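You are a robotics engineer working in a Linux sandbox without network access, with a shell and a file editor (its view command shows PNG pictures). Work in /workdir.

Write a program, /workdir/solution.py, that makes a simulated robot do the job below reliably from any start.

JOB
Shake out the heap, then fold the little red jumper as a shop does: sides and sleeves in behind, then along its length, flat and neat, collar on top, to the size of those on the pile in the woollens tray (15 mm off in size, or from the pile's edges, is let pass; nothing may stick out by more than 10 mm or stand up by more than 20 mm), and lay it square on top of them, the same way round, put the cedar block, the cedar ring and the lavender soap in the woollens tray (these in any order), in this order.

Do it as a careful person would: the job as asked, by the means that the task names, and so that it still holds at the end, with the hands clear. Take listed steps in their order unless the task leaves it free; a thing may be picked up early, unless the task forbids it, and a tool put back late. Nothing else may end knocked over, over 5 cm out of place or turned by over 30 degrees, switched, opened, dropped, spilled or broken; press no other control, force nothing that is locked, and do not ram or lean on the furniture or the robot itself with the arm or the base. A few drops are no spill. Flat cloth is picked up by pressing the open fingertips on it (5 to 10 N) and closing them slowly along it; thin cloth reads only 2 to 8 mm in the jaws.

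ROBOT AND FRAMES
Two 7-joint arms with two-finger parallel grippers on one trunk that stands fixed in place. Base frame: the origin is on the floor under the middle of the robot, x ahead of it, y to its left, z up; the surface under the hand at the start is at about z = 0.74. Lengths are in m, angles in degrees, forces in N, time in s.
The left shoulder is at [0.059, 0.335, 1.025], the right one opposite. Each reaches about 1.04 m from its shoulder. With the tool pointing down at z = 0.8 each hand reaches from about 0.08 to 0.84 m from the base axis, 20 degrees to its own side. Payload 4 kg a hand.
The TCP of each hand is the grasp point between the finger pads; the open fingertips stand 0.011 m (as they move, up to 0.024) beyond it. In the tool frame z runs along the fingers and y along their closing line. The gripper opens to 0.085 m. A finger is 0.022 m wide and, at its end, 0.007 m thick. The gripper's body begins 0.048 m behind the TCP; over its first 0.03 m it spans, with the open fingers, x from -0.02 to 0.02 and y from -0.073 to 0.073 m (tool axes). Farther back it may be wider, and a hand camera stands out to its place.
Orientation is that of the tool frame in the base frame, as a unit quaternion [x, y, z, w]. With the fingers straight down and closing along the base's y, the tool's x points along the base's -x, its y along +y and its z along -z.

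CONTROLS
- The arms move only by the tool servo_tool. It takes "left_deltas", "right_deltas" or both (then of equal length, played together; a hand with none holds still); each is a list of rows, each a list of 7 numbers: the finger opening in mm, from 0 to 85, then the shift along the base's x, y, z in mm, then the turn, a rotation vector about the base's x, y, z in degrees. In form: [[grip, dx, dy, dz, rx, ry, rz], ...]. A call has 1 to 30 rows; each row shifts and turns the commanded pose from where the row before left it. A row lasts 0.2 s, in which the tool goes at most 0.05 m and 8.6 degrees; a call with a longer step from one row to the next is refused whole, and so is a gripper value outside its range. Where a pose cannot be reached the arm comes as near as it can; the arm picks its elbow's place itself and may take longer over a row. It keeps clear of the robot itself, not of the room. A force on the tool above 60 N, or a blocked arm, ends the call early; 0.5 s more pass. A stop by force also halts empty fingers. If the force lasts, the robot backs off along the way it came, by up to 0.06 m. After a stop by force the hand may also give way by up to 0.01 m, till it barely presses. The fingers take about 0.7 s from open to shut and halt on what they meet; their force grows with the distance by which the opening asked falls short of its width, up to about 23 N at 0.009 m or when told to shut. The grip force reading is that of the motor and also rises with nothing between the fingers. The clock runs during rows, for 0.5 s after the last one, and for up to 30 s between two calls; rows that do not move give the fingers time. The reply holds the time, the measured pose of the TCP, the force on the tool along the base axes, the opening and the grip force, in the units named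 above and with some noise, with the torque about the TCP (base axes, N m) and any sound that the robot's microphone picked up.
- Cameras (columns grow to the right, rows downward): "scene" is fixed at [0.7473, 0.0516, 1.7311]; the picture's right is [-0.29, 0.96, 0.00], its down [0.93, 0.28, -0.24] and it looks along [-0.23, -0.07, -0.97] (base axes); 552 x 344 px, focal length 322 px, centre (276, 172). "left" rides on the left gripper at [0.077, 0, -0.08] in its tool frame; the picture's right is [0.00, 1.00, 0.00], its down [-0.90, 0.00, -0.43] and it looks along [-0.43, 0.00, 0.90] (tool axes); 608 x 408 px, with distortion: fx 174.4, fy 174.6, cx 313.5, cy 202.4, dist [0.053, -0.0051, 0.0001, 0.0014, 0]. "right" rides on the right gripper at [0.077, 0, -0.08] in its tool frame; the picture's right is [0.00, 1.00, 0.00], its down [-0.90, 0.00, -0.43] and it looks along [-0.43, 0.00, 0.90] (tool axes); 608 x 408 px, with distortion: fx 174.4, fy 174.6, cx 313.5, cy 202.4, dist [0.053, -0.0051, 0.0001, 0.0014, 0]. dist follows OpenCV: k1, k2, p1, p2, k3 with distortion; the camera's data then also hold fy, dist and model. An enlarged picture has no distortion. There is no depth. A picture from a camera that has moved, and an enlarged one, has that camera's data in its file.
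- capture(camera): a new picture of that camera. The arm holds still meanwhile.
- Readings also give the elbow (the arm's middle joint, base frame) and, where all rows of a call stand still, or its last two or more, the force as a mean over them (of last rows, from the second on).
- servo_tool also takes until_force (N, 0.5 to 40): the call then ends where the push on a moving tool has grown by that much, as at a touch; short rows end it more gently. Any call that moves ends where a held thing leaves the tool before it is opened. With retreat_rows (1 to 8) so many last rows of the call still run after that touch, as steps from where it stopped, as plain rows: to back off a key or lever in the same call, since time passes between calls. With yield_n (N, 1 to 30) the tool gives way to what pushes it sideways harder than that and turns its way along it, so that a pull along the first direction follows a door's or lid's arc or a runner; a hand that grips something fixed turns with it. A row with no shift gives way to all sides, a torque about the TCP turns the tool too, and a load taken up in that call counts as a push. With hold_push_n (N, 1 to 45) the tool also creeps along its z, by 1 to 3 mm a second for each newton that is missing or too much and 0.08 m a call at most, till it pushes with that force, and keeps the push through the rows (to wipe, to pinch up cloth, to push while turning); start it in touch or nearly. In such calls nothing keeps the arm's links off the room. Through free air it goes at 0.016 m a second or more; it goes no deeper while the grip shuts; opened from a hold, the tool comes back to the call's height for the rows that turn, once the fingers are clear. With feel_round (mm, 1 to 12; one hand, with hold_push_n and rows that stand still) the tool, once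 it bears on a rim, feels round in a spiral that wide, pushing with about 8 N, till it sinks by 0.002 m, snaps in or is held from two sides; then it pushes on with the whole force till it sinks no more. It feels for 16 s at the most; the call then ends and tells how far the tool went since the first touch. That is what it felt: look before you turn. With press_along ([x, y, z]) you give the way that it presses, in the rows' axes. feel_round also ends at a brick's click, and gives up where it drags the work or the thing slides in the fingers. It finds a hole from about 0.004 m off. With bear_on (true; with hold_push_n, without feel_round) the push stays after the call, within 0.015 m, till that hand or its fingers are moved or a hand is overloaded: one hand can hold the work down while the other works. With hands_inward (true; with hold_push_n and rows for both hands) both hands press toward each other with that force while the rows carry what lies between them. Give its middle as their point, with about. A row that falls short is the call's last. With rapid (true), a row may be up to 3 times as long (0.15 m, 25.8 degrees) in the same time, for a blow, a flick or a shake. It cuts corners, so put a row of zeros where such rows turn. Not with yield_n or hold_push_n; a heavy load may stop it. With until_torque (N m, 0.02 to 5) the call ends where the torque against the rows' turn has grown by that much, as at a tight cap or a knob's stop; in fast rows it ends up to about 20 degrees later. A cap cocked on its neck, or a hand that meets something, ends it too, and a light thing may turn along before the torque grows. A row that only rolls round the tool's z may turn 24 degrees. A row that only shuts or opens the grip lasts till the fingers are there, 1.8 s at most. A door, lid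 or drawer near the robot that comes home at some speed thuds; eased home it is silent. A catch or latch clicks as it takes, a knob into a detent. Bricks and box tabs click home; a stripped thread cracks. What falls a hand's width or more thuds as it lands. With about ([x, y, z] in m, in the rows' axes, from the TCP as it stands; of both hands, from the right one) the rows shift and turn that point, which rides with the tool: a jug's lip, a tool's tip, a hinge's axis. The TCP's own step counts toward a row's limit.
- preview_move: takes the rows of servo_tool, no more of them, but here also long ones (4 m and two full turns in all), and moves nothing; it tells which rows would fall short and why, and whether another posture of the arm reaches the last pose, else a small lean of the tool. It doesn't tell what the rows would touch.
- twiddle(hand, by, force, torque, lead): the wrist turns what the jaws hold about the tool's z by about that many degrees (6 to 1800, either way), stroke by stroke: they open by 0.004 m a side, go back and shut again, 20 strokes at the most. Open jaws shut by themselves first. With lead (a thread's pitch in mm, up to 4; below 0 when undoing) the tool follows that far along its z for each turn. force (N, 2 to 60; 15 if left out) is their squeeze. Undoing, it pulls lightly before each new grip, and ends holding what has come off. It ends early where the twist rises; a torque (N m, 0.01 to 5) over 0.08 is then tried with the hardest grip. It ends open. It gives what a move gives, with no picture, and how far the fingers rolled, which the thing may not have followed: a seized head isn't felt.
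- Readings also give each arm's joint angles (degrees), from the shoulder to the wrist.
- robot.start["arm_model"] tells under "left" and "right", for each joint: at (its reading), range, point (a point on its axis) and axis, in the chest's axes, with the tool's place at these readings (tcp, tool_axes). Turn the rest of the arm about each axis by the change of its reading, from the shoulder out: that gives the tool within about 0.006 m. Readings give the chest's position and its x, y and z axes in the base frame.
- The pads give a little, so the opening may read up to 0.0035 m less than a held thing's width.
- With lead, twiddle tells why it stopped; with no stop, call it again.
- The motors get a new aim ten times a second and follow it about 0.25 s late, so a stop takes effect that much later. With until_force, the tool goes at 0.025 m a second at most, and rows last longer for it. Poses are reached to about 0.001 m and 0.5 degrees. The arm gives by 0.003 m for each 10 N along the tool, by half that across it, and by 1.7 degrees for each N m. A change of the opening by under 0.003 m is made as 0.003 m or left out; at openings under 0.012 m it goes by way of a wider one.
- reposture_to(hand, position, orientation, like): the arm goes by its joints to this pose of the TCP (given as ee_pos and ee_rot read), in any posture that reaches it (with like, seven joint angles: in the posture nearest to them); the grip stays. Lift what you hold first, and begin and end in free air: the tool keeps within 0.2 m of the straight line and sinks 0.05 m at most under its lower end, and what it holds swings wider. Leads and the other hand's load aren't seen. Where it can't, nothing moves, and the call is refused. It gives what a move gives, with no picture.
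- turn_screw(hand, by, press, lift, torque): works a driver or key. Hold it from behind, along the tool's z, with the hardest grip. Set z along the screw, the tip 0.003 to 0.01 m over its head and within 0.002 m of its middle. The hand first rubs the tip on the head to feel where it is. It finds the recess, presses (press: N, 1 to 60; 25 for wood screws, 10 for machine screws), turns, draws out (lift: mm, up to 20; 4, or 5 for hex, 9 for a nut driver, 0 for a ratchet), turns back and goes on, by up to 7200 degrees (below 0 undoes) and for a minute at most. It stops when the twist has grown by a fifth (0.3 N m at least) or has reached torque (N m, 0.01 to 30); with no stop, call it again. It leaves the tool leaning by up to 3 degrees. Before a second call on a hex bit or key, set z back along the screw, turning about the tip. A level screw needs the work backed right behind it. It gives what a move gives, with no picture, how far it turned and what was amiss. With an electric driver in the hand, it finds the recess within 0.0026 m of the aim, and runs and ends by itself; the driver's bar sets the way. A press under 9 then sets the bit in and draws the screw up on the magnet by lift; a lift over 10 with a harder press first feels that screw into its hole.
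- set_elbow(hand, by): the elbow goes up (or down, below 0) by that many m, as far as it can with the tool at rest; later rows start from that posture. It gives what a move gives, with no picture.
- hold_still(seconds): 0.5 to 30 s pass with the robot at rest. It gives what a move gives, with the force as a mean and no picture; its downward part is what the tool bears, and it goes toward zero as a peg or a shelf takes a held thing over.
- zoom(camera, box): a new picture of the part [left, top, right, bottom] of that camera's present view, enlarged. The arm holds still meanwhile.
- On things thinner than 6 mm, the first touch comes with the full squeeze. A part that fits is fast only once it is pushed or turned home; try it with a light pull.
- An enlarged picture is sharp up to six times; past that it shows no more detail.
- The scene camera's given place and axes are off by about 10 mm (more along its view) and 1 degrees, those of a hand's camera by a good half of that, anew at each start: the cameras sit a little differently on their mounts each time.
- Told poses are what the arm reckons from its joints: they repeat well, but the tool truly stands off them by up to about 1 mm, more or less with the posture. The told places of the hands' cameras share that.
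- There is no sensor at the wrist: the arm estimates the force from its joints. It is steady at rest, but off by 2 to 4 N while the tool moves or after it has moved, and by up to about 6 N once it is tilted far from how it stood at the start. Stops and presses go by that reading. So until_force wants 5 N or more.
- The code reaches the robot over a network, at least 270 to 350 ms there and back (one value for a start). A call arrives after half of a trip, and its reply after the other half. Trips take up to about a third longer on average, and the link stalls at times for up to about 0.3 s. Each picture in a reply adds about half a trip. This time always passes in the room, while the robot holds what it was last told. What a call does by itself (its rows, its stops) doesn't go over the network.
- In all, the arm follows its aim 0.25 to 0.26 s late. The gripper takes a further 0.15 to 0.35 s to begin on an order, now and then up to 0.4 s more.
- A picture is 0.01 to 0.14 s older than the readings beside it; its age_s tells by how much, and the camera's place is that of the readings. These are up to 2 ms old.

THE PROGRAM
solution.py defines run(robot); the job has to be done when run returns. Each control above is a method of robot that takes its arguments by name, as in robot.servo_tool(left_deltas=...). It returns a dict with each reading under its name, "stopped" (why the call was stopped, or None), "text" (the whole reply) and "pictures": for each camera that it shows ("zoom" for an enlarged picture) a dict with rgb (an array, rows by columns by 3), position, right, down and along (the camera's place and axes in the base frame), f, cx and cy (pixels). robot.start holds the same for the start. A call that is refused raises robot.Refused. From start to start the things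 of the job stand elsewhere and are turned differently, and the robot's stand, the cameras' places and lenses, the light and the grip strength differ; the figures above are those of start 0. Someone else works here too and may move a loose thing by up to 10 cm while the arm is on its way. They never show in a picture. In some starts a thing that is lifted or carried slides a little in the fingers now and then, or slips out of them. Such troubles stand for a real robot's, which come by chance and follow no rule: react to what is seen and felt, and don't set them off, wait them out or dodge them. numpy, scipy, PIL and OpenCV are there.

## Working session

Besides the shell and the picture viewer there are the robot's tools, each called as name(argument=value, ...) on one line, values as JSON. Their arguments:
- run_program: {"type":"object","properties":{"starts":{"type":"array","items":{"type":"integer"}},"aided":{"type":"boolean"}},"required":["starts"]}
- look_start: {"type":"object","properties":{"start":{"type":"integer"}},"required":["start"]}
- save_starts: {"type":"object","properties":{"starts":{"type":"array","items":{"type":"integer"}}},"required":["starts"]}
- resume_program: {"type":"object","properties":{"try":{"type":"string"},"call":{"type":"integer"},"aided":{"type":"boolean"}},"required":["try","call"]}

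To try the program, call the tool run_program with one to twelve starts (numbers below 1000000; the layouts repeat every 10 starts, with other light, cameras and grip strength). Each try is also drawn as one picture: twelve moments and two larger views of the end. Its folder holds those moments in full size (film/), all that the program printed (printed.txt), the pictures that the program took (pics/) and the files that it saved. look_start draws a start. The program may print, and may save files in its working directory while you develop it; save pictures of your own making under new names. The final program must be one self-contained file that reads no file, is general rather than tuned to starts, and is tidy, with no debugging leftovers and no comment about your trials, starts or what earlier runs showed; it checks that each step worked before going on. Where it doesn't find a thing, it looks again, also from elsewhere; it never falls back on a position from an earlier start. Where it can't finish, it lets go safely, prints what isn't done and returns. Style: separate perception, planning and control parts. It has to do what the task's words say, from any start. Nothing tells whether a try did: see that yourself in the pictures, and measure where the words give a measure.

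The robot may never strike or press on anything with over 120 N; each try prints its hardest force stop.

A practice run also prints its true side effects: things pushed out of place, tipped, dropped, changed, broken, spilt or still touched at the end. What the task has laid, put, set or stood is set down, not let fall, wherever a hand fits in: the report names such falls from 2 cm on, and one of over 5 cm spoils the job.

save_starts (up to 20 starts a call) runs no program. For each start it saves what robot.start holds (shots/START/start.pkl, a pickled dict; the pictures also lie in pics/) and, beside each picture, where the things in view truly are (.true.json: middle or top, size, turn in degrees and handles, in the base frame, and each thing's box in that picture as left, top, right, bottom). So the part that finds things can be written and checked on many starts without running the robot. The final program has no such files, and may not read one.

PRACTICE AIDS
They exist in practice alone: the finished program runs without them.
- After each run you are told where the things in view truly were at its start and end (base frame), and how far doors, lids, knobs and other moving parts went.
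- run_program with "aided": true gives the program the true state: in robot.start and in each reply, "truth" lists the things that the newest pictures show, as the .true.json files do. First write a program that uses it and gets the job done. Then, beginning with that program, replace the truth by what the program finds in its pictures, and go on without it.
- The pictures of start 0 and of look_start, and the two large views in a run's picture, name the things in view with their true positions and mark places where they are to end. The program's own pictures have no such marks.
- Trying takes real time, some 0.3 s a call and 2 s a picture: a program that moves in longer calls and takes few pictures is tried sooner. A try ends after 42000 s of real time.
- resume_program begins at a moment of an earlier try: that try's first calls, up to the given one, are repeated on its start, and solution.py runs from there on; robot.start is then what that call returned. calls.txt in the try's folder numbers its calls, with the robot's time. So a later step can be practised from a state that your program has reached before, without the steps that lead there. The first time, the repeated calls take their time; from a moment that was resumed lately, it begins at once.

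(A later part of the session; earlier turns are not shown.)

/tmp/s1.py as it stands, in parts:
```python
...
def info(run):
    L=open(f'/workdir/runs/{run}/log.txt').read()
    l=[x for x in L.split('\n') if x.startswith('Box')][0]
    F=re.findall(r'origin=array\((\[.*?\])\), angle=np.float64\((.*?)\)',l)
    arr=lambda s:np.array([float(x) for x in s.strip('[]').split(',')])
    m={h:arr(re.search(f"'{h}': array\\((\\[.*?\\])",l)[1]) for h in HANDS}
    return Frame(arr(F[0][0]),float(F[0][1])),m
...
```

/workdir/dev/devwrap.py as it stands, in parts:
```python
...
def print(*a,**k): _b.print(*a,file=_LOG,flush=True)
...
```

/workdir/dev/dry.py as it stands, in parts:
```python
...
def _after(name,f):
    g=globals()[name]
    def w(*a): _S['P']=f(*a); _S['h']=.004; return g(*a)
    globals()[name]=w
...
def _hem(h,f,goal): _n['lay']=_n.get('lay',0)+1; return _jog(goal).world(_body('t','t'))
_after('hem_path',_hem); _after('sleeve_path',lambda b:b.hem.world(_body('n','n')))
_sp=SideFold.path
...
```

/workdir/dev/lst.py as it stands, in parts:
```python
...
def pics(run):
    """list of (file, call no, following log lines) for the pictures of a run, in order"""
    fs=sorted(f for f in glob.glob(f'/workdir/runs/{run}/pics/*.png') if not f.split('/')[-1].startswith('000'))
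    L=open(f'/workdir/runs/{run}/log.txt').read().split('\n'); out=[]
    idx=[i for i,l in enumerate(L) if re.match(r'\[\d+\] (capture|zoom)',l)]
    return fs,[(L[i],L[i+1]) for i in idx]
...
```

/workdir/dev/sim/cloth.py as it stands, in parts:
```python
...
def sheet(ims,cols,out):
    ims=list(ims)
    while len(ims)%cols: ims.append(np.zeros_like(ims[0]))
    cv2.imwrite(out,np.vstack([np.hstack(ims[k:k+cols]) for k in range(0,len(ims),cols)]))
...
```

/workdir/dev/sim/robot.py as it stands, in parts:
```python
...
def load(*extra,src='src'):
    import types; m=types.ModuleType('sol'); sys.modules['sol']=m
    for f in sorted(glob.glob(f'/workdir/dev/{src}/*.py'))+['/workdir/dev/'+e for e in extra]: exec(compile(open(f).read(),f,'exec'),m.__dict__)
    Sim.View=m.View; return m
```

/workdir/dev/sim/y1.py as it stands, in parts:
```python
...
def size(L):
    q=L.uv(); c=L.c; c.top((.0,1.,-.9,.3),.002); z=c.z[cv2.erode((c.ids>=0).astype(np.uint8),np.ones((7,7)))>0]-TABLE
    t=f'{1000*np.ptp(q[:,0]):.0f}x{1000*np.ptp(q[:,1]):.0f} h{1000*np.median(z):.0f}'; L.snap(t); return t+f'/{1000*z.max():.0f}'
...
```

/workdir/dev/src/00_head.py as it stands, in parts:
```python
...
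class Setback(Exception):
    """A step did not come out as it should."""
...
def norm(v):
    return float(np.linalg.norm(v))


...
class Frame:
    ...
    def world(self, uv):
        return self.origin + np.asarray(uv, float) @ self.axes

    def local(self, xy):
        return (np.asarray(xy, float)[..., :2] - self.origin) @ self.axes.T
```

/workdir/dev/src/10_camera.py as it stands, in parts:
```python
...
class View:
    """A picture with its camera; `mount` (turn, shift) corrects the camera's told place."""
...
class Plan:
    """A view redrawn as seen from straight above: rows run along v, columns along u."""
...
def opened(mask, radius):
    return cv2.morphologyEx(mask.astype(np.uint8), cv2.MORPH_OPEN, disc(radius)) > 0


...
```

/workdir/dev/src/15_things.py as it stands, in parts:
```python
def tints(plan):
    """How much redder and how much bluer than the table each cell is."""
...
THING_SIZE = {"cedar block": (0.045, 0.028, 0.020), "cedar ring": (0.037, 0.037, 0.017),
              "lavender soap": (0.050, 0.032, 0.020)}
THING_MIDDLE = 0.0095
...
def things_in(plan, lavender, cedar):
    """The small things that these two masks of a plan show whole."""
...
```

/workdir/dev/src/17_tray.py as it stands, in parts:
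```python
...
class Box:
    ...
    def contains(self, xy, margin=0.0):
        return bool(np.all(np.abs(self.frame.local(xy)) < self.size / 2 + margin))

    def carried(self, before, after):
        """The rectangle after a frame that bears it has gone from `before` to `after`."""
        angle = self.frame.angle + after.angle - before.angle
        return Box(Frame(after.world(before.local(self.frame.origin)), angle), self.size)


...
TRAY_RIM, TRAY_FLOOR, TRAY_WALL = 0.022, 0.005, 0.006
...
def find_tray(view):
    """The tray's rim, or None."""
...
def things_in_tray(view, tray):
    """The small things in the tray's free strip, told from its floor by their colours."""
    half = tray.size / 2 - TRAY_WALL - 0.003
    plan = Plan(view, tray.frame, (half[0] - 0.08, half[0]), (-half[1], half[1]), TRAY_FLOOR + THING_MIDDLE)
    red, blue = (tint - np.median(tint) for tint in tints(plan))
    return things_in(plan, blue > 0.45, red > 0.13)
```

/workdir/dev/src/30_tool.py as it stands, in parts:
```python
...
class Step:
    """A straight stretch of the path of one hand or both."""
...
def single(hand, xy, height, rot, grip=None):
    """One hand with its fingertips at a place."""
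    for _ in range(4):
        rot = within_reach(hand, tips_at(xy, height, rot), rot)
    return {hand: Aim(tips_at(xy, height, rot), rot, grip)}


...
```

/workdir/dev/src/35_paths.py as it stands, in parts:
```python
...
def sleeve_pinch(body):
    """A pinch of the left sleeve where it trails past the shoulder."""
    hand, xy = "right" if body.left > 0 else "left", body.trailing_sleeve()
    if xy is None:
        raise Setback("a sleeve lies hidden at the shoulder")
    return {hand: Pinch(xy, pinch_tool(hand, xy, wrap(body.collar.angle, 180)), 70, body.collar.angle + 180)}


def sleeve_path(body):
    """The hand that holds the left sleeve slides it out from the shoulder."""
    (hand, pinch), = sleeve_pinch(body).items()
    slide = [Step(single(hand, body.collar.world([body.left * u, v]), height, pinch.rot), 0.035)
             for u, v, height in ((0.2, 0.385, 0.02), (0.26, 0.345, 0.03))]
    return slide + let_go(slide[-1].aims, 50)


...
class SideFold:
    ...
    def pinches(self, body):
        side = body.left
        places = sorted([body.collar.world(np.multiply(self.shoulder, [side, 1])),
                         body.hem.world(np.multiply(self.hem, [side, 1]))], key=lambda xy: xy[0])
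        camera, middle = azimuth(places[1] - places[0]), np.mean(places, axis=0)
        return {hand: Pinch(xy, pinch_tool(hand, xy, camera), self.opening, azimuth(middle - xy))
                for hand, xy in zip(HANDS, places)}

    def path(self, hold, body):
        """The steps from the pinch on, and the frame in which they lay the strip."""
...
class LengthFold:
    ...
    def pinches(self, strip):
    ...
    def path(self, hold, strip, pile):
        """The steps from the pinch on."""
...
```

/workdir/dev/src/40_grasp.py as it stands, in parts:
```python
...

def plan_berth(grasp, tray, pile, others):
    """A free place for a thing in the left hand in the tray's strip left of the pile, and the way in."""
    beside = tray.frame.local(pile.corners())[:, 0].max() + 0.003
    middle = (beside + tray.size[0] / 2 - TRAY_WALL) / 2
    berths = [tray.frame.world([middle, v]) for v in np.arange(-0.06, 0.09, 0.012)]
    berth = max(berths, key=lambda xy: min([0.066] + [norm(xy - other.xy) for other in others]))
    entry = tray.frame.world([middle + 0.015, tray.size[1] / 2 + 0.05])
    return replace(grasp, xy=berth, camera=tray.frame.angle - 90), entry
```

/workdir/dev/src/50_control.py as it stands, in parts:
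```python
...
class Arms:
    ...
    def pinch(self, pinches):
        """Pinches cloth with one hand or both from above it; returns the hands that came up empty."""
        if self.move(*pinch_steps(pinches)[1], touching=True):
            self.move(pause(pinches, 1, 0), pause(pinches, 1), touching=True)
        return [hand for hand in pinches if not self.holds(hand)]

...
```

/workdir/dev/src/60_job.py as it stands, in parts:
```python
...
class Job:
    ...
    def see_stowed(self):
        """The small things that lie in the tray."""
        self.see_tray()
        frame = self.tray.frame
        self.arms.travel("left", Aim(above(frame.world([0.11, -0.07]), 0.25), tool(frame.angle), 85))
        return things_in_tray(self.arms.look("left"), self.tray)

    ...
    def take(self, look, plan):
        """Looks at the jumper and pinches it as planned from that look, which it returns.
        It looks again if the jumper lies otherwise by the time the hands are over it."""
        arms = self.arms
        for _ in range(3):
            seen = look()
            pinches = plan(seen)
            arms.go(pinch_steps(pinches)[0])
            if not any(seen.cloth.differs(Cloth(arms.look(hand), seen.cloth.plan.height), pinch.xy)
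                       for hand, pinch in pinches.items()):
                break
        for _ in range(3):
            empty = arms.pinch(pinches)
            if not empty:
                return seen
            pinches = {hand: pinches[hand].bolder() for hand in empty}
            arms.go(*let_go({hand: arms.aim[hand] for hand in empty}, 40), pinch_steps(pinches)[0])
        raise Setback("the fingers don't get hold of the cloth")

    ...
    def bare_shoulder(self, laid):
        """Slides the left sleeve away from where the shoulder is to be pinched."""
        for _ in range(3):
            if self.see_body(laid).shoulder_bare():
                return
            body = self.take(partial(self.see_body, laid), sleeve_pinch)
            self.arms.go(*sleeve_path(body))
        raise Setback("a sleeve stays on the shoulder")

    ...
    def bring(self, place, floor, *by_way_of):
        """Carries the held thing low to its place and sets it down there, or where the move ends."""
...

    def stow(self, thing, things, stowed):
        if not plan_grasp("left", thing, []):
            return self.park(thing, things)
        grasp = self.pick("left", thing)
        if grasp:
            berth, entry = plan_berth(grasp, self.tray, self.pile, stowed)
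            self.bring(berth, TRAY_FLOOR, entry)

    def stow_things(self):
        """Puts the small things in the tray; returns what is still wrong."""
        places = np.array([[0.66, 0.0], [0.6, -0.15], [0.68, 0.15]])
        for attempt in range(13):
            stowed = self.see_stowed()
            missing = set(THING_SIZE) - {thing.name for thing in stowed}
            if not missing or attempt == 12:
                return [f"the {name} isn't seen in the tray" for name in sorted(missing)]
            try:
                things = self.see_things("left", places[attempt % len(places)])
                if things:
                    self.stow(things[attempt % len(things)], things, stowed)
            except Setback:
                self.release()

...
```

View /tmp/a.png

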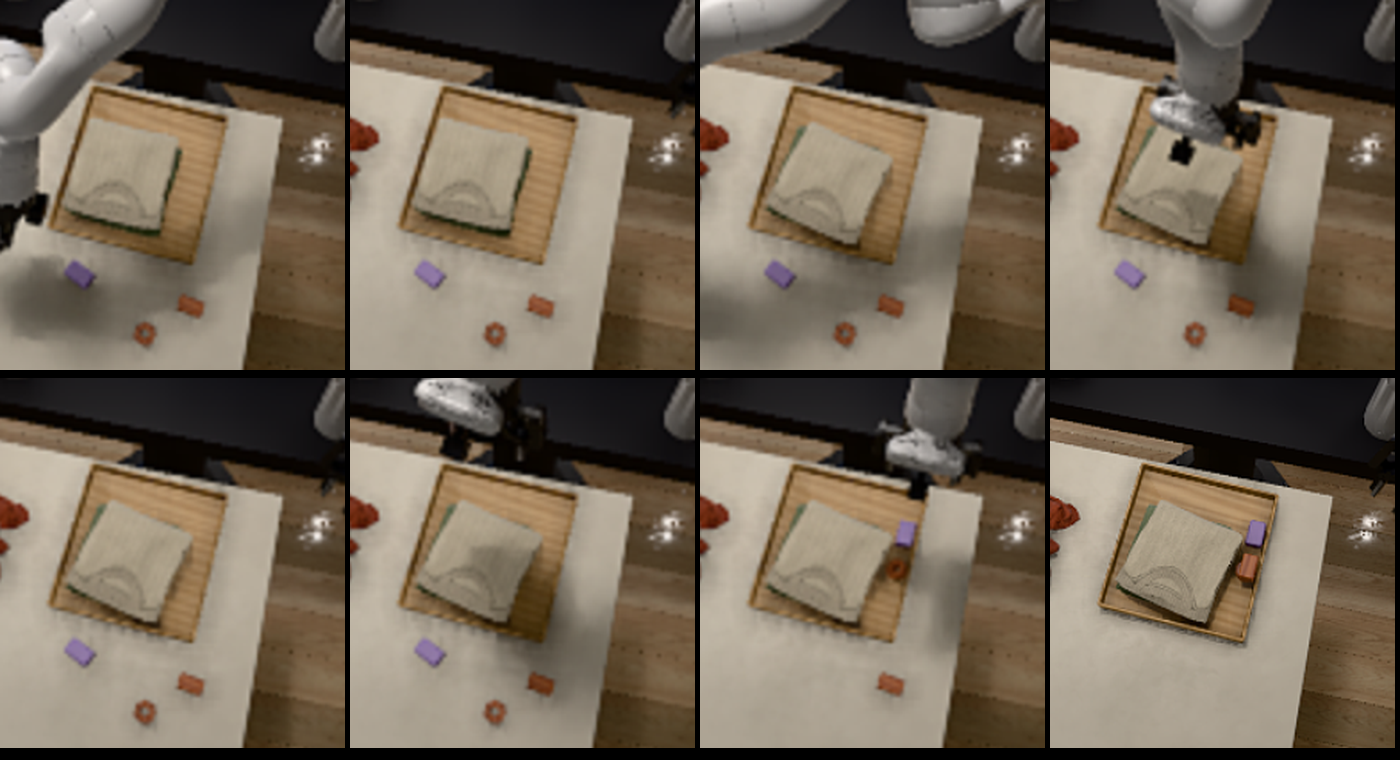

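```bash
cd /workdir/runs/014_start5; sed -n 78,126p log.txt | cut -c1-230 | sed 's/ T \[\[.*//' 
```

```text
[70] capture left
[71] capture right
[72] servo n8 5s t=186.7 L[0.316,-0.43,0.881] w0.0 F[1.3,1.5,0.0] q[66,65,-19,34,18,61,-1] R[0.373,-0.66,0.881] w0.0 F[0.0,-3.5,1.6] q[-86,78,-101,88,68,102,97]
[73] servo n13r 8s t=190.9 L[0.542,-0.261,1.276] w0.0 F[0.8,1.0,1.2] q[40,32,-24,47,21,51,37] R[0.509,-0.508,1.278] w0.0 F[0.2,-2.1,1.7] q[-75,40,-113,60,47,97,70]
[74] servo n13r 8s t=195.2 L[0.546,-0.232,1.022] w0.0 F[1.1,0.6,0.2] q[35,40,-24,69,19,37,35] R[0.516,-0.476,1.024] w0.0 F[0.4,-1.4,2.0] q[-72,55,-100,91,53,80,56]
[75] servo n13r 8s t=200.5 L[0.335,-0.207,1.011] w84.7 F[1.2,0.3,-1.0] q[45,38,-28,64,12,71,29] R[0.301,-0.447,1.012] w85.1 F[2.0,-2.2,-3.0] q[-95,53,-115,112,37,88,54]
[76] servo n5r 5s t=203.3 L[0.401,0.298,1.05] w84.7 F[2.0,0.1,0.0] q[-2,-1,-3,108,-5,64,31]
[77] repos n0 4s t=206.3 L[0.4,0.3,1.051] w84.7 F[2.2,-0.7,0.8] q[-2,-1,-3,108,-5,64,32]
[78] repos n0 7s t=210.8 R[0.452,-0.353,1.12] w85.1 F[0.9,-2.2,-0.6] q[-60,18,-76,86,20,83,-15]
body Frame(origin=array([ 0.302, -0.319]), angle=np.float64(-5.407069513579041)) [-0.002  0.358] -5.6 False True False
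[79] servo n6r 5s t=214.0 L[0.321,-0.2,0.88] w31.7 F[0.9,0.4,-0.8] q[46,44,-27,78,16,53,23] R[0.297,-0.437,0.88] w32.3 F[-0.1,-0.7,-1.0] q[-90,56,-96,129,50,67,50]
[80] capture left
[81] capture right
[82] servo n8 7s t=219.1 L[0.32,-0.201,0.88] w0.0 F[2.9,-0.6,-1.1] q[46,44,-27,78,16,53,22] R[0.297,-0.436,0.88] w0.0 F[-0.1,-2.1,-1.3] q[-90,55,-96,129,50,67,50]
[83] servo n13r 9s t=223.4 L[0.354,-0.262,1.271] w0.0 F[1.0,-0.3,0.4] q[56,30,-25,37,21,81,20] R[0.352,-0.508,1.272] w0.0 F[0.6,-1.4,1.4] q[-102,39,-132,74,38,104,78]
[84] servo n12r 8s t=227.4 L[0.487,-0.264,0.994] w0.0 F[0.5,0.0,0.4] q[42,47,-25,54,16,57,27] R[0.489,-0.511,0.995] w0.0 F[0.7,-1.1,-0.1] q[-69,50,-83,84,41,84,78]
[85] servo n12r 10s t=232.5 L[0.66,-0.262,1.011] w85.1 F[0.3,0.0,-0.3] q[35,58,-26,34,16,54,41] R[0.668,-0.512,1.01] w85.1 F[-0.8,-1.4,1.6] q[-37,61,-71,35,47,100,90]
[86] servo n6r 5s t=235.3 L[0.398,0.3,1.049] w85.1 F[1.6,-0.8,0.5] q[-13,-1,-12,108,-6,65,33]
[87] repos n0 3s t=237.1 L[0.4,0.3,1.05] w85.1 F[1.4,0.4,0.7] q[-12,-1,-12,108,-6,64,32]
[88] repos n0 10s t=243.3 R[0.43,-0.39,1.12] w85.1 F[0.7,-1.8,1.2] q[-74,20,-87,88,21,83,-12]
body Frame(origin=array([ 0.681, -0.387]), angle=np.float64(-182.3233646022939)) [-0.001  0.359] -182.7 True True False
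body Frame(origin=array([ 0.681, -0.387]), angle=np.float64(-182.3233646022939)) [-0.001  0.359] -182.7 True True False
body Frame(origin=array([ 0.681, -0.387]), angle=np.float64(-182.3233646022939)) [-0.001  0.359] -182.7 True True False
[89] servo n6r 6s t=247.4 L[0.291,-0.23,0.872] w70.4 F[0.4,-0.3,-0.4] q[62,49,-12,64,10,67,-71]
[90] capture left
[91] servo n9 6s t=251.9 L[0.292,-0.23,0.879] w0.0 F[2.4,0.3,0.2] q[62,49,-12,63,10,68,-71]
[92] servo n7 7s t=254.8 L[0.346,-0.112,0.794] w50.4 F[0.7,-0.2,-0.6] q[50,46,-11,88,11,47,-63]
[93] servo n7 5s t=257.6 L[0.346,-0.113,0.924] w85.1 F[1.1,0.2,-0.3] q[50,36,-13,80,8,65,-60]
[94] servo n4r 6s t=261.1 L[0.4,0.3,1.051] w85.1 F[1.1,-0.6,-0.6] q[0,-1,0,108,-6,65,32]
[95] repos n0 4s t=263.9 L[0.4,0.3,1.05] w85.1 F[1.1,-0.5,-1.1] q[0,-1,0,108,-6,65,32]
body Frame(origin=array([ 0.682, -0.387]), angle=np.float64(-182.19999023569983)) [-0.     0.359] -182.1 True True True
body Frame(origin=array([ 0.682, -0.387]), angle=np.float64(-182.19999023569983)) [-0.     0.359] -182.1 True True True
[96] servo n7r 9s t=268.2 L[0.363,-0.283,0.878] w44.4 F[0.8,0.0,0.0] q[63,61,-4,37,6,81,-60] R[0.665,-0.315,0.877] w44.4 F[0.2,-3.0,-0.4] q[-20,59,-53,62,45,78,-33]
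[97] capture left
[98] capture right
[99] servo n8 10s t=273.1 L[0.364,-0.282,0.88] w0.0 F[1.7,-0.5,-1.0] q[63,61,-4,37,6,81,-59] R[0.667,-0.315,0.878] w0.0 F[-0.2,-3.2,-0.6] q[-20,59,-53,62,44,79,-33]
[100] servo n12r 11s t=276.6 L[0.4,-0.255,1.296] w0.0 F[0.8,0.2,0.9] q[42,32,-49,39,36,76,-11] R[0.551,-0.544,1.296] w0.0 F[0.4,0.2,1.5] q[-49,25,-58,41,32,98,-52]
[101] servo n11r 13s t=280.7 L[0.538,-0.297,1.202] w0.0 F[1.3,-0.7,0.0] q[35,44,-55,43,50,60,48] R[0.387,-0.583,1.177] w0.0 F[2.4,-3.0,-1.5] q[-76,16,-54,71,14,94,-94]
[102] servo n11 12s t=284.5 L[0.515,-0.24,0.93] w0.0 F[1.7,0.8,-1.2] q[39,62,-48,39,46,78,52] R[0.364,-0.519,0.898] w0.0 F[-0.7,1.5,-0.1] q[-68,26,-49,114,25,51,-113]
[103] servo n11 13s t=289.5 L[0.608,-0.288,1.011] w85.1 F[0.4,-0.7,0.2] q[36,60,-50,35,51,62,60] R[0.439,-0.561,1.008] w85.1 F[2.8,-1.4,-0.3] q[-63,28,-48,87,21,75,-111]
[104] servo n6r 8s t=292.2 L[0.4,0.301,1.05] w85.1 F[1.9,0.1,0.6] q[-37,-1,-36,108,-6,64,34]
[105] repos n0 4s t=293.8 L[0.4,0.3,1.05] w85.1 F[1.5,0.2,0.3] q[-37,0,-37,107,-6,65,32]
[106] repos n0 14s t=299.7 R[0.42,-0.38,1.12] w85.1 F[1.4,-2.3,-0.1] q[-77,19,-91,90,21,83,-14]
strip Frame(origin=array([ 0.366, -0.533]), angle=np.float64(62.25023924202014)) {'sides': [[81, 84, 84, 87, 87, 84], [81, 84, 86, 86, 87, 84]], 'chest': [87, 87], 'neck': [0, 353], 'ext': [-88, 88, -1, 365], 'ang': np.float64(-0.
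[107] repos n0 4s t=301.1 R[0.43,-0.4,1.12] w85.1 F[-0.5,-0.8,1.4] q[-75,21,-87,88,22,84,-12]
[108] servo n5r 7s t=303.8 L[0.354,-0.013,1.119] w85.1 F[2.2,0.8,1.2] q[31,22,-30,69,11,92,-58]
[109] capture left
Box(frame=Frame(origin=array([ 0.442, -0.012]), angle=np.float64(-12.280645161620015)), size=array([0.183, 0.183])) Box(frame=Frame(origin=array([0.415, 0.006]), angle=np.float64(-2.6432513385790797)), size=array([0.262, 0.283])) 
[110] servo n3r 8s t=307.1 L[0.399,0.301,1.05] w85.1 F[1.3,0.5,-1.1] q[-12,-1,-12,108,-6,64,32]
```

```bash
cd /workdir/dev; cat t1.py lst.py; cat > /tmp/q1.py <<'E'
import sys; sys.path.insert(0,'/workdir/dev')
exec(open('/workdir/dev/t1.py').read())
exec(open('/workdir/dev/lst.py').read())
E
cat /tmp/s1.py | head -40; cat mock.py
```

```text
import sys,glob,pickle,json,importlib.util,time
sys.path.insert(0,'/workdir/dev')
import numpy as np,cv2
from util import load
exec(''.join(open(f).read() for f in sorted(glob.glob('/workdir/dev/src/*.py'))))
np.set_printoptions(precision=3, suppress=True, linewidth=200)
def truth(s):
    T=json.load(open(glob.glob(f'/workdir/shots/{s}/pics/*scene.true.json')[0])); T=T['things'] if isinstance(T,dict) else T
    out={}
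    for f in glob.glob(f'/workdir/shots/{s}/pics/*.true.json'):
        T=json.load(open(f)); T=T['things'] if isinstance(T,dict) else T
        for t in T:
            if 'folded' not in t['name'] or t['centre'][2]>0.77: out[t['name']]=t
    return out
import sys,re,glob
def pics(run):
    """list of (file, call no, following log lines) for the pictures of a run, in order"""
    fs=sorted(f for f in glob.glob(f'/workdir/runs/{run}/pics/*.png') if not f.split('/')[-1].startswith('000'))
    L=open(f'/workdir/runs/{run}/log.txt').read().split('\n'); out=[]
    idx=[i for i,l in enumerate(L) if re.match(r'\[\d+\] (capture|zoom)',l)]
    return fs,[(L[i],L[i+1]) for i in idx]
if __name__=='__main__':
    fs,ls=pics(sys.argv[1]); print(len(fs),len(ls))
    for f in fs: print(f.split('/')[-1],end=' ')
    print()
    for l in ls: print(l[0][:24],'|',l[1][:40])
def tagged(run,tag):
    fs,ls=pics(run); return [f for f,l in zip(fs,ls) if re.match(tag,l[1])]
exec(open('/workdir/dev/t1.py').read())
from lst import *; from tops import sheet
import re
def info(run):
    L=open(f'/workdir/runs/{run}/log.txt').read()
    l=[x for x in L.split('\n') if x.startswith('Box')][0]
    F=re.findall(r'origin=array\((\[.*?\])\), angle=np.float64\((.*?)\)',l)
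    arr=lambda s:np.array([float(x) for x in s.strip('[]').split(',')])
    m={h:arr(re.search(f"'{h}': array\\((\\[.*?\\])",l)[1]) for h in HANDS}
    return Frame(arr(F[0][0]),float(F[0][1])),m
def detail(p):
    g=np.log(p.rgb[...,0]+4); d=cv2.GaussianBlur(g,(0,0),0.7)-cv2.GaussianBlur(g,(0,0),3)
    return d
def relief(va,vb,G):
    hs=np.arange(0.05,0.115,0.001); sc=[]
    for h in hs:
        a,b=(detail(Plan(v,G,(-.11,.11),(-.11,.11),h,.001)) for v in(va,vb))
        bl=lambda x:cv2.GaussianBlur(x,(0,0),4)
        sc.append(bl(a*b)/np.sqrt(bl(a*a)*bl(b*b)+1e-12))
    sc=np.array(sc); return hs[sc.argmax(0)],sc.max(0)
if __name__=='__main__':
    ims=[]
    for k in range(12):
        run=f'013_start{k}'; fs,ls=pics(run); G,m=info(run)
        i=[i for i,l in enumerate(ls) if l[1].startswith('final')][0]
        va,vb=View(load(fs[i]),m['left']),View(load(fs[i+2]),m['left'])
        H,S=relief(va,vb,G)
        p=Plan(va,G,(-.11,.11),(-.11,.11),.08,.001)
        im=cv2.applyColorMap(np.clip((H-.05)/.06*255,0,255).astype(np.uint8),cv2.COLORMAP_JET); im[S<.45]=0
        ims+=[np.clip(p.rgb[::-1,::-1,::-1]*1.3,0,255).astype(np.uint8),im[::-1,::-1]]
        print(k,va.rgb.shape,va.focal,vb.focal,np.median(S[60:160,60:160]).round(2),np.median(H[60:160,60:160]))
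    sheet(ims,8,'/tmp/b.png')
import sys,os,pickle,numpy as np,cv2,importlib.util
sys.path.insert(0,'/workdir/dev')
from kin import Kin
from scipy.spatial.transform import Rotation as Rot
class Mock:
    class Refused(Exception): pass
    def __init__(s,n=0):
        s.start=pickle.load(open(f'/workdir/shots/{n}/start.pkl','rb'))
        s.K={h:Kin(s.start['arm_model'][h]) for h in('left','right')}; s.q={h:s.K[h].at.copy() for h in s.K}; s.g={h:85 for h in s.K}; s.t=0; s.awake=0
    def pose(s,h): x,R,_,_=s.K[h].fk(s.q[h]); return x,Rot.from_matrix(R)
    def out(s,**k):
        o={'stopped':None,'text':'','time_s':round(s.t,1),'pictures':{}}
        for h in s.K:
            p,r=s.pose(h); o.update({h+'_ee_pos':p.round(4).tolist(),h+'_ee_rot':r.as_quat().tolist(),h+'_width':max(s.g[h]+(10 if 12<s.g[h]<39 else 0),5)/1000,h+'_wrist_force':[0,0,0],h+'_joint angles':np.degrees(s.q[h]).round().tolist()})
        o.update(k); return o
    def reposture_to(s,hand,position,orientation,like=None):
        q=L=np.radians(like)
        for _ in range(8): q,e=s.K[hand].ik(np.array(position),Rot.from_quat(orientation),q+0.3*(L-q))
        s.q[hand]=q; assert e<2e-3,e; s.t+=3; return s.out()
    def hold_still(s,seconds): s.t+=seconds; return s.out()
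    def servo_tool(s,rapid=False,**kw):
        held=min(s.g.values())==0
        for h in s.K:
            rows=kw.get(h+'_deltas')
            if not rows: continue
            assert len(rows)<=30; p,r=s.pose(h); n=len(rows)
            for w in rows:
                k=3 if rapid else 1
                assert np.linalg.norm(w[1:4])<=50*k and np.linalg.norm(w[4:])<=8.6*k and 0<=w[0]<=85,w
                p=p+np.array(w[1:4])/1000; r=Rot.from_rotvec(w[4:],degrees=True)*r; s.g[h]=w[0]
                s.q[h],e=s.K[h].ik(p,r,s.q[h])
                if e>3e-3: print('unreach',h,p.round(3),round(e,3),np.degrees(s.q[h]).round())
        s.t+=0.85+0.2*n
        if held or min(s.g.values())==0: s.awake+=0.85+0.2*n
        return s.out()
    def cam(s,c):
        cam=dict(s.start['pictures'][c])
        if c!='scene':
            p,r=s.pose(c); cam.update(position=p+r.apply([.077,0,-.08]),right=r.apply([0,1,0]),down=r.apply([-.903,0,-.43]),along=r.apply([-.43,0,.903]))
        cam['rgb']=np.full_like(cam['rgb'],150); return cam
    def truth(s): return [{'name':'little red jumper','own_corners':[],'neck':0,'lies_open':1,'top_z':.75}]
    def capture(s,camera): s.t+=.5; return s.out(pictures={camera:s.cam(camera)},truth=s.truth())
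    def zoom(s,camera,box): s.t+=.5; return s.out(pictures={'zoom':s.cam('scene')},truth=s.truth())
if __name__=='__main__':
    os.chdir('/tmp'); sp=importlib.util.spec_from_file_location('sol','/workdir/solution.py'); sol=importlib.util.module_from_spec(sp); sys.modules['sol']=sol; sp.loader.exec_module(sol)
    sol.find_tray=lambda v:sol.Box(sol.Frame(np.array([.42,.05]),2),np.array([.27,.29]))
    sol.find_pile=lambda v,t:sol.Box(sol.Frame(np.array([.44,.02]),2),np.array([.177,.182]))
    TH={'cedar block':([.666,.179],30),'cedar ring':([.747,-.148],0),'lavender soap':([.717,-.227],100)}
    sol.find_things=lambda v,**k:[sol.Thing(n,np.array(xy),a,v.project(sol.above(xy,.0095))[0],v) for n,(xy,a) in TH.items()]
    sol.calibrate=lambda s:{}
    sol.things_in_tray=lambda v,t:[x for x in sol.find_things(v) if t.contains(x.xy)]
    pk,sd=sol.Job.pick,sol.Job.set_down
    def pick(s,h,t): s.cur=t.name; return pk(s,h,t)
    def set_down(s,p,f,*a): TH[s.cur]=(p.xy,65); return sd(s,p,f,*a)
    sol.Job.pick,sol.Job.set_down=pick,set_down
    m=Mock(int(sys.argv[1]) if len(sys.argv)>1 else 0); sol.run(m); print('awake',m.awake,'t',m.t)
    if len(sys.argv)<3: print(open('log.txt').read())
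```

```bash
cd /workdir/dev; cat > /tmp/q1.py <<'E'
import sys; sys.path.insert(0,'/workdir/dev'); sys.path.insert(0,'/tmp')
from s1 import *
ims=[]
for run,sel in (('014_start5',[1,2,4]),('014_start0',[3]),('014_start3',[3]),('014_start7',[3]),('014_start9',[3]),('014_start11',[3])):
    G,m=info(run); fs,ls=pics(run); idx=[i for i,l in enumerate(ls) if l[1].startswith('stowed')]
    for j in sel:
        i=idx[min(j,len(idx)-1)]; tray=find_tray(View(load(fs[i-1]),m['left'])); v=View(load(fs[i]),m['left'])
        half = tray.size / 2 - TRAY_WALL - 0.003
        plan = Plan(v, tray.frame, (half[0] - 0.08, half[0]), (-half[1], half[1]), TRAY_FLOOR + THING_MIDDLE)
        red, blue = (tint - np.median(tint) for tint in tints(plan))
        print(run,[t.name for t in things_in_tray(v,tray)])
        a=np.clip(plan.rgb[::-1,::-1,::-1]*1.3,0,255).astype(np.uint8); b=np.dstack([blue>.45,red*0,red>.13])[::-1,::-1].astype(np.uint8)*255
        ims.append(cv2.resize(np.hstack([a,b]),(320,520)))
sheet(ims,4,'/tmp/a.png')
E
OMP_NUM_THREADS=1 python3 /tmp/q1.py
```

```text
014_start5 ['lavender soap']
014_start5 ['lavender soap']
014_start5 ['lavender soap']
014_start0 ['lavender soap', 'cedar block', 'cedar ring']
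014_start3 ['lavender soap', 'cedar block', 'cedar ring']
014_start7 ['lavender soap', 'cedar block']
014_start9 ['lavender soap', 'cedar block']
014_start11 ['lavender soap', 'cedar ring', 'cedar block']
```

View /tmp/a.png

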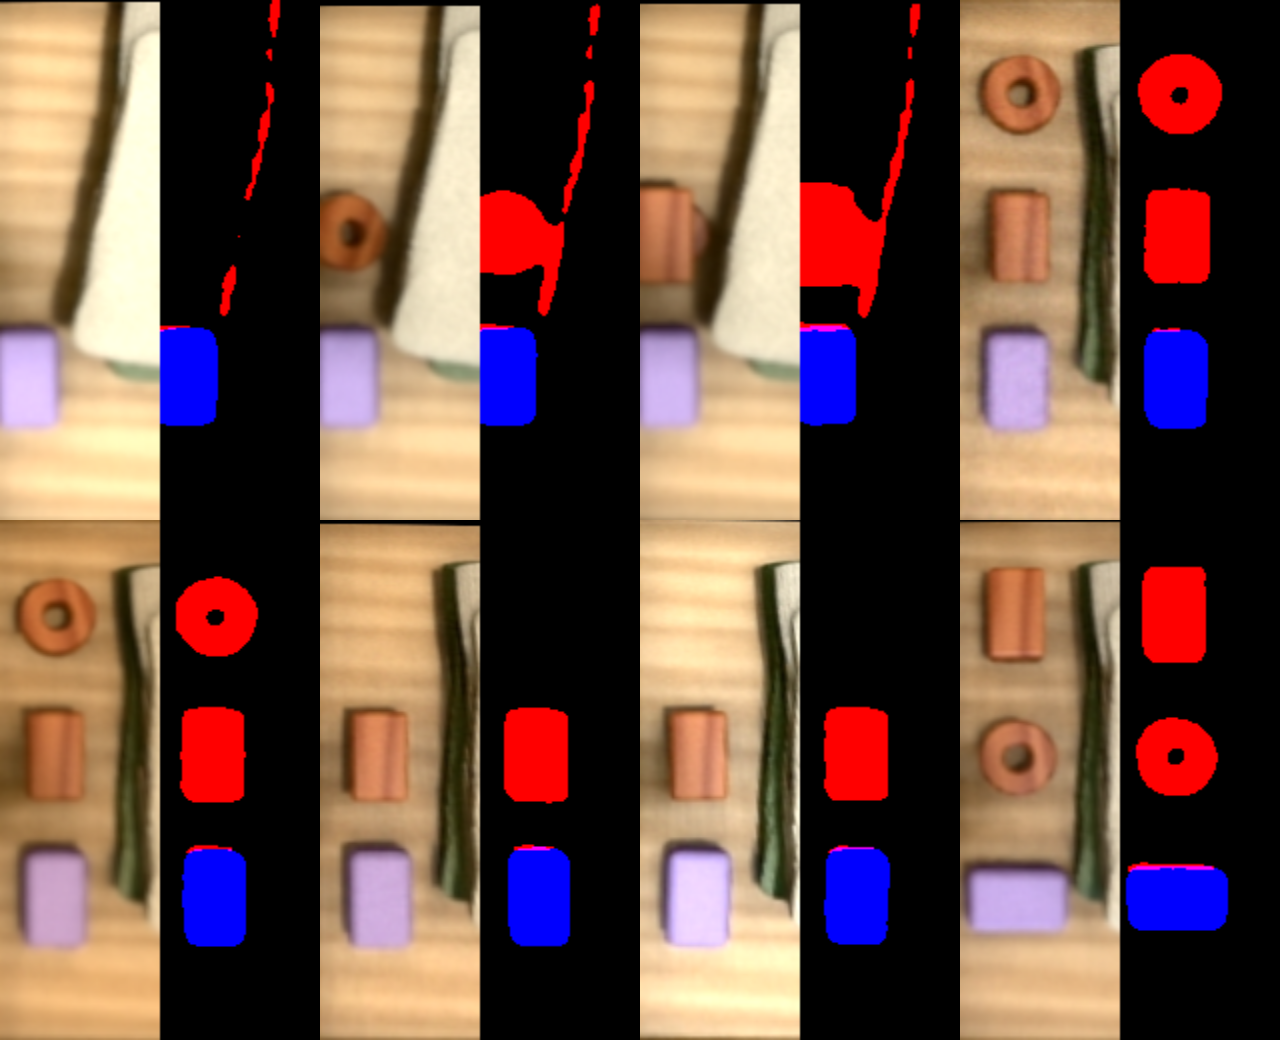

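```bash
cd /workdir/dev; python3 - <<'E'
import re
def sub(f,a,b):
    s=open(f).read(); assert s.count(a)==1,(f,a,s.count(a)); open(f,'w').write(s.replace(a,b))
sub('src/17_tray.py','''    def carried(self''','''    def right_of(self, xy, margin):
        """The point, moved out to the rectangle's right if it is nearer than the margin."""
        return self.frame.world([-self.size[0] / 2 - margin, self.frame.local(xy)[1]]) if self.contains(xy, margin) else xy

    def carried(self''')
sub('src/17_tray.py','''    return things_in(plan, blue > 0.45, red > 0.13)''','''    unshaded = plan.rgb[..., 0] > 0.38 * np.median(plan.rgb[..., 0])
    return things_in(plan, blue > 0.45, (red > 0.13) & unshaded)''')
sub('src/35_paths.py','''def sleeve_path(body):
    """The hand that holds the left sleeve slides it out from the shoulder."""
    (hand, pinch), = sleeve_pinch(body).items()
    slide = [Step(single(hand, body.collar.world([body.left * u, v]), height, pinch.rot), 0.035)
''','''def sleeve_path(body, tray):
    """The hand that holds the left sleeve slides it out from the shoulder, short of the tray."""
    (hand, pinch), = sleeve_pinch(body).items()
    slide = [Step(single(hand, tray.right_of(body.collar.world([body.left * u, v]), 0.05), height, pinch.rot), 0.035)
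''')
sub('src/60_job.py','sleeve_path(body))','sleeve_path(body, self.tray))')
sub('src/60_job.py','''            pinches = plan(seen)
''','''            pinches = plan(seen)
            if any(self.tray.contains(pinch.xy, 0.015) for pinch in pinches.values()):
                raise Setback("the jumper lies on the tray")
''')
sub('src/40_grasp.py','''def plan_berth(grasp, tray, pile, others):
    """A free place for a thing in the left hand in the tray's strip left of the pile, and the way in."""''','''def plan_berth(grasp, tray, pile, taken):
    """A place for a thing in the left hand in the tray's strip left of the pile, off those taken, and the way in."""''')
sub('src/40_grasp.py','[norm(xy - other.xy) for other in others]))\n    entry','[norm(xy - other) for other in taken]))\n    entry')
sub('src/60_job.py','''    def stow(self, thing, things, stowed):
''','''    def stow(self, thing, things, taken):
        """Takes a thing to the tray, or within the left hand's reach; `taken` holds the places in use by name."""
        taken.pop(thing.name, None)
''')
sub('src/60_job.py','''plan_berth(grasp, self.tray, self.pile, stowed)
            self.bring(berth, TRAY_FLOOR, entry)
''','''plan_berth(grasp, self.tray, self.pile, taken.values())
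            self.bring(berth, TRAY_FLOOR, entry)
            taken[thing.name] = berth.xy
''')
sub('src/60_job.py','''        places = np.array([[0.66, 0.0], [0.6, -0.15], [0.68, 0.15]])
        for attempt in range(13):
            stowed = self.see_stowed()
            missing = set(THING_SIZE) - {thing.name for thing in stowed}
''','''        places, taken = np.array([[0.66, 0.0], [0.6, -0.15], [0.68, 0.15]]), {}
        for attempt in range(13):
            stowed = {thing.name: thing.xy for thing in self.see_stowed()}
            taken.update(stowed)
            missing = set(THING_SIZE) - set(stowed)
''')
sub('src/60_job.py','things, stowed)\n            except','things, taken)\n            except')
sub('dry.py',"_after('sleeve_path',lambda b:b","_after('sleeve_path',lambda b,t:b")
E
sed -i 's/^        a=np.clip(plan.rgb/        red=red*(plan.rgb[..., 0] > 0.38 * np.median(plan.rgb[..., 0])); a=np.clip(plan.rgb/' /tmp/q1.py; OMP_NUM_THREADS=1 python3 /tmp/q1.py
cat > /tmp/q2.py <<'E'
import sys; sys.path.insert(0,'/workdir/dev'); sys.path.insert(0,'/tmp')
from s1 import *
for k in range(12):
    run=f'014_start{k}'
    G,m=info(run); fs,ls=pics(run); idx=[i for i,l in enumerate(ls) if l[1].startswith('stowed')]
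    o=[]
    for i in idx[:7]:
        tray=find_tray(View(load(fs[i-1]),m['left'])); v=View(load(fs[i]),m['left']); o.append((len(things_in_tray(v,tray)),ls[i][1].count('array')))
    print(k,o)
E
OMP_NUM_THREADS=1 python3 /tmp/q2.py; grep -n sleeve_path sim/*.py
```

```text
014_start5 ['lavender soap']
014_start5 ['lavender soap', 'cedar block']
014_start5 ['lavender soap', 'cedar block']
014_start0 ['lavender soap', 'cedar block', 'cedar ring']
014_start3 ['lavender soap', 'cedar block', 'cedar ring']
014_start7 ['lavender soap', 'cedar block']
014_start9 ['lavender soap', 'cedar block']
014_start11 ['lavender soap', 'cedar ring', 'cedar block']
0 [(0, 0), (1, 1), (2, 2), (3, 3)]
1 [(0, 0), (1, 1), (2, 2), (3, 3)]
2 [(0, 0), (1, 1), (2, 2), (3, 3)]
3 [(0, 0), (1, 1), (2, 2), (3, 3)]
4 [(0, 0), (1, 1), (2, 2), (2, 2), (3, 3)]
5 [(0, 0), (1, 1), (2, 1), (2, 1), (2, 1), (1, 1), (2, 1)]
6 [(0, 0), (1, 1), (2, 2), (3, 3)]
7 [(0, 0), (1, 1), (1, 1), (2, 2), (3, 3)]
8 [(0, 0), (1, 1), (2, 2), (3, 3)]
9 [(0, 0), (1, 1), (2, 2), (2, 2), (2, 2), (3, 3)]
10 [(0, 0), (1, 1), (2, 2), (3, 3)]
11 [(0, 0), (1, 1), (2, 2), (3, 3)]
```

```bash
cd /workdir/dev; python3 - <<'E'
def sub(f,a,b):
    s=open(f).read(); assert s.count(a)==1,(f,a,s.count(a)); open(f,'w').write(s.replace(a,b))
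sub('src/17_tray.py','''    half = tray.size / 2 - TRAY_WALL - 0.003
    plan = Plan(view, tray.frame, (half[0] - 0.08, half[0]),''','''    half = tray.size / 2 - TRAY_WALL / 2
    plan = Plan(view, tray.frame, (half[0] - 0.086, half[0]),''')
E
OMP_NUM_THREADS=1 python3 /tmp/q1.py; OMP_NUM_THREADS=1 python3 /tmp/q2.py; ./build.sh "e8.py dry.py"; for k in 0 1 5; do OMP_NUM_THREADS=1 python3 mock.py $k q; grep -n "Traceback\|SETBACK\|undone\|RESULT" /tmp/log.txt; done
```

```text
014_start5 ['lavender soap']
014_start5 ['lavender soap']
014_start5 ['lavender soap']
014_start0 ['lavender soap', 'cedar block', 'cedar ring']
014_start3 ['lavender soap', 'cedar block', 'cedar ring']
014_start7 ['lavender soap', 'cedar block']
014_start9 ['lavender soap', 'cedar block']
014_start11 ['lavender soap', 'cedar ring', 'cedar block']
0 [(0, 0), (1, 1), (2, 2), (3, 3)]
1 [(0, 0), (1, 1), (2, 2), (3, 3)]
2 [(0, 0), (1, 1), (2, 2), (3, 3)]
3 [(0, 0), (1, 1), (2, 2), (3, 3)]
4 [(0, 0), (1, 1), (2, 2), (2, 2), (3, 3)]
5 [(0, 0), (1, 1), (1, 1), (1, 1), (1, 1), (1, 1), (1, 1)]
6 [(0, 0), (1, 1), (2, 2), (3, 3)]
7 [(0, 0), (1, 1), (1, 1), (2, 2), (3, 3)]
8 [(0, 0), (1, 1), (2, 2), (3, 3)]
9 [(0, 0), (1, 1), (2, 2), (2, 2), (2, 2), (3, 3)]
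10 [(0, 0), (1, 1), (2, 2), (3, 3)]
11 [(0, 0), (1, 1), (2, 2), (3, 3)]
awake 179.25000000000006 t 601.9500000000002
188:RESULT []
316:RESULT []
386:undone []
awake 194.25 t 595.6500000000002
179:RESULT []
307:RESULT []
377:undone []
awake 194.05000000000004 t 602.8500000000004
179:RESULT []
312:RESULT []
382:undone []
```

```bash
cd /workdir/dev; sed -i 's/half = tray.size \/ 2 - TRAY_WALL - 0.003/half = tray.size \/ 2 - TRAY_WALL\/2/; s/half\[0\] - 0.08,/half[0] - 0.086,/' /tmp/q1.py; python3 - <<'E'
def sub(f,a,b):
    s=open(f).read(); assert s.count(a)==1,(f,a,s.count(a)); open(f,'w').write(s.replace(a,b))
sub('src/17_tray.py','''(red > 0.13) & unshaded)''','''opened((red > 0.15) & unshaded, 4))''')
E
OMP_NUM_THREADS=1 python3 /tmp/q1.py; OMP_NUM_THREADS=1 python3 /tmp/q2.py
```

```text
014_start5 ['lavender soap']
014_start5 ['lavender soap']
014_start5 ['lavender soap']
014_start0 ['lavender soap', 'cedar block', 'cedar ring']
014_start3 ['lavender soap', 'cedar block', 'cedar ring']
014_start7 ['lavender soap', 'cedar block']
014_start9 ['lavender soap', 'cedar block']
014_start11 ['lavender soap', 'cedar ring', 'cedar block']
0 [(0, 0), (1, 1), (2, 2), (3, 3)]
1 [(0, 0), (1, 1), (2, 2), (3, 3)]
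2 [(0, 0), (1, 1), (2, 2), (3, 3)]
3 [(0, 0), (1, 1), (2, 2), (3, 3)]
4 [(0, 0), (1, 1), (2, 2), (2, 2), (3, 3)]
5 [(0, 0), (1, 1), (1, 1), (1, 1), (1, 1), (1, 1), (1, 1)]
6 [(0, 0), (1, 1), (2, 2), (3, 3)]
7 [(0, 0), (1, 1), (1, 1), (2, 2), (3, 3)]
8 [(0, 0), (1, 1), (2, 2), (3, 3)]
9 [(0, 0), (1, 1), (2, 2), (2, 2), (2, 2), (3, 3)]
10 [(0, 0), (1, 1), (2, 2), (3, 3)]
11 [(0, 0), (1, 1), (2, 2), (3, 3)]
```

View /tmp/a.png

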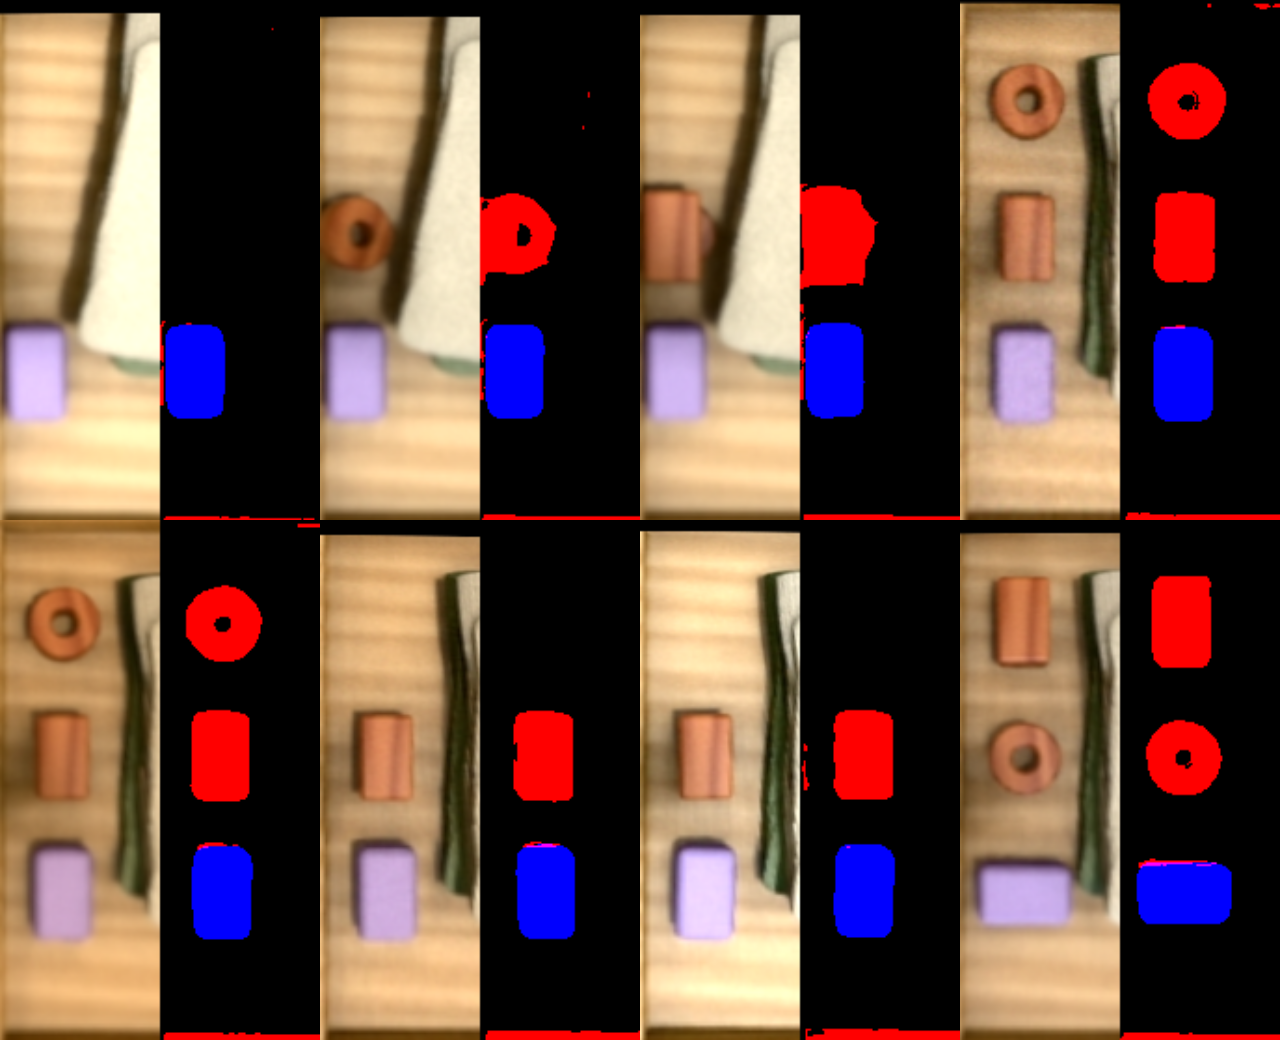

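```bash
cd /workdir/dev; python3 - <<'E'
def sub(f,a,b):
    s=open(f).read(); assert s.count(a)==1,(f,a,s.count(a)); open(f,'w').write(s.replace(a,b))
sub('src/17_tray.py','''opened((red > 0.15) & unshaded, 4))''','''opened(ndimage.binary_fill_holes((red > 0.15) & unshaded), 5))''')
E
OMP_NUM_THREADS=1 python3 /tmp/q1.py; OMP_NUM_THREADS=1 python3 /tmp/q2.py;  ./build.sh "e8.py dry.py"; for k in 3; do OMP_NUM_THREADS=1 python3 mock.py $k q; grep -n "Traceback\|SETBACK\|undone\|RESULT" /tmp/log.txt; done; ./build.sh e8.py; python3 -m py_compile ../solution.py; grep -c "_tips_at" ../solution.py
```

```text
014_start5 ['lavender soap']
014_start5 ['lavender soap']
014_start5 ['lavender soap']
014_start0 ['lavender soap', 'cedar block', 'cedar ring']
014_start3 ['lavender soap', 'cedar block', 'cedar ring']
014_start7 ['lavender soap', 'cedar block']
014_start9 ['lavender soap', 'cedar block']
014_start11 ['lavender soap', 'cedar ring', 'cedar block']
0 [(0, 0), (1, 1), (2, 2), (3, 3)]
1 [(0, 0), (1, 1), (2, 2), (3, 3)]
2 [(0, 0), (1, 1), (2, 2), (3, 3)]
3 [(0, 0), (1, 1), (2, 2), (3, 3)]
4 [(0, 0), (1, 1), (2, 2), (2, 2), (3, 3)]
5 [(0, 0), (1, 1), (1, 1), (1, 1), (1, 1), (1, 1), (1, 1)]
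6 [(0, 0), (1, 1), (2, 2), (3, 3)]
7 [(0, 0), (1, 1), (1, 1), (2, 2), (3, 3)]
8 [(0, 0), (1, 1), (2, 2), (3, 3)]
9 [(0, 0), (1, 1), (2, 2), (2, 2), (2, 2), (3, 3)]
10 [(0, 0), (1, 1), (2, 2), (3, 3)]
11 [(0, 0), (1, 1), (2, 2), (3, 3)]
awake 180.20000000000007 t 536.8
263:RESULT []
333:undone []
0
```

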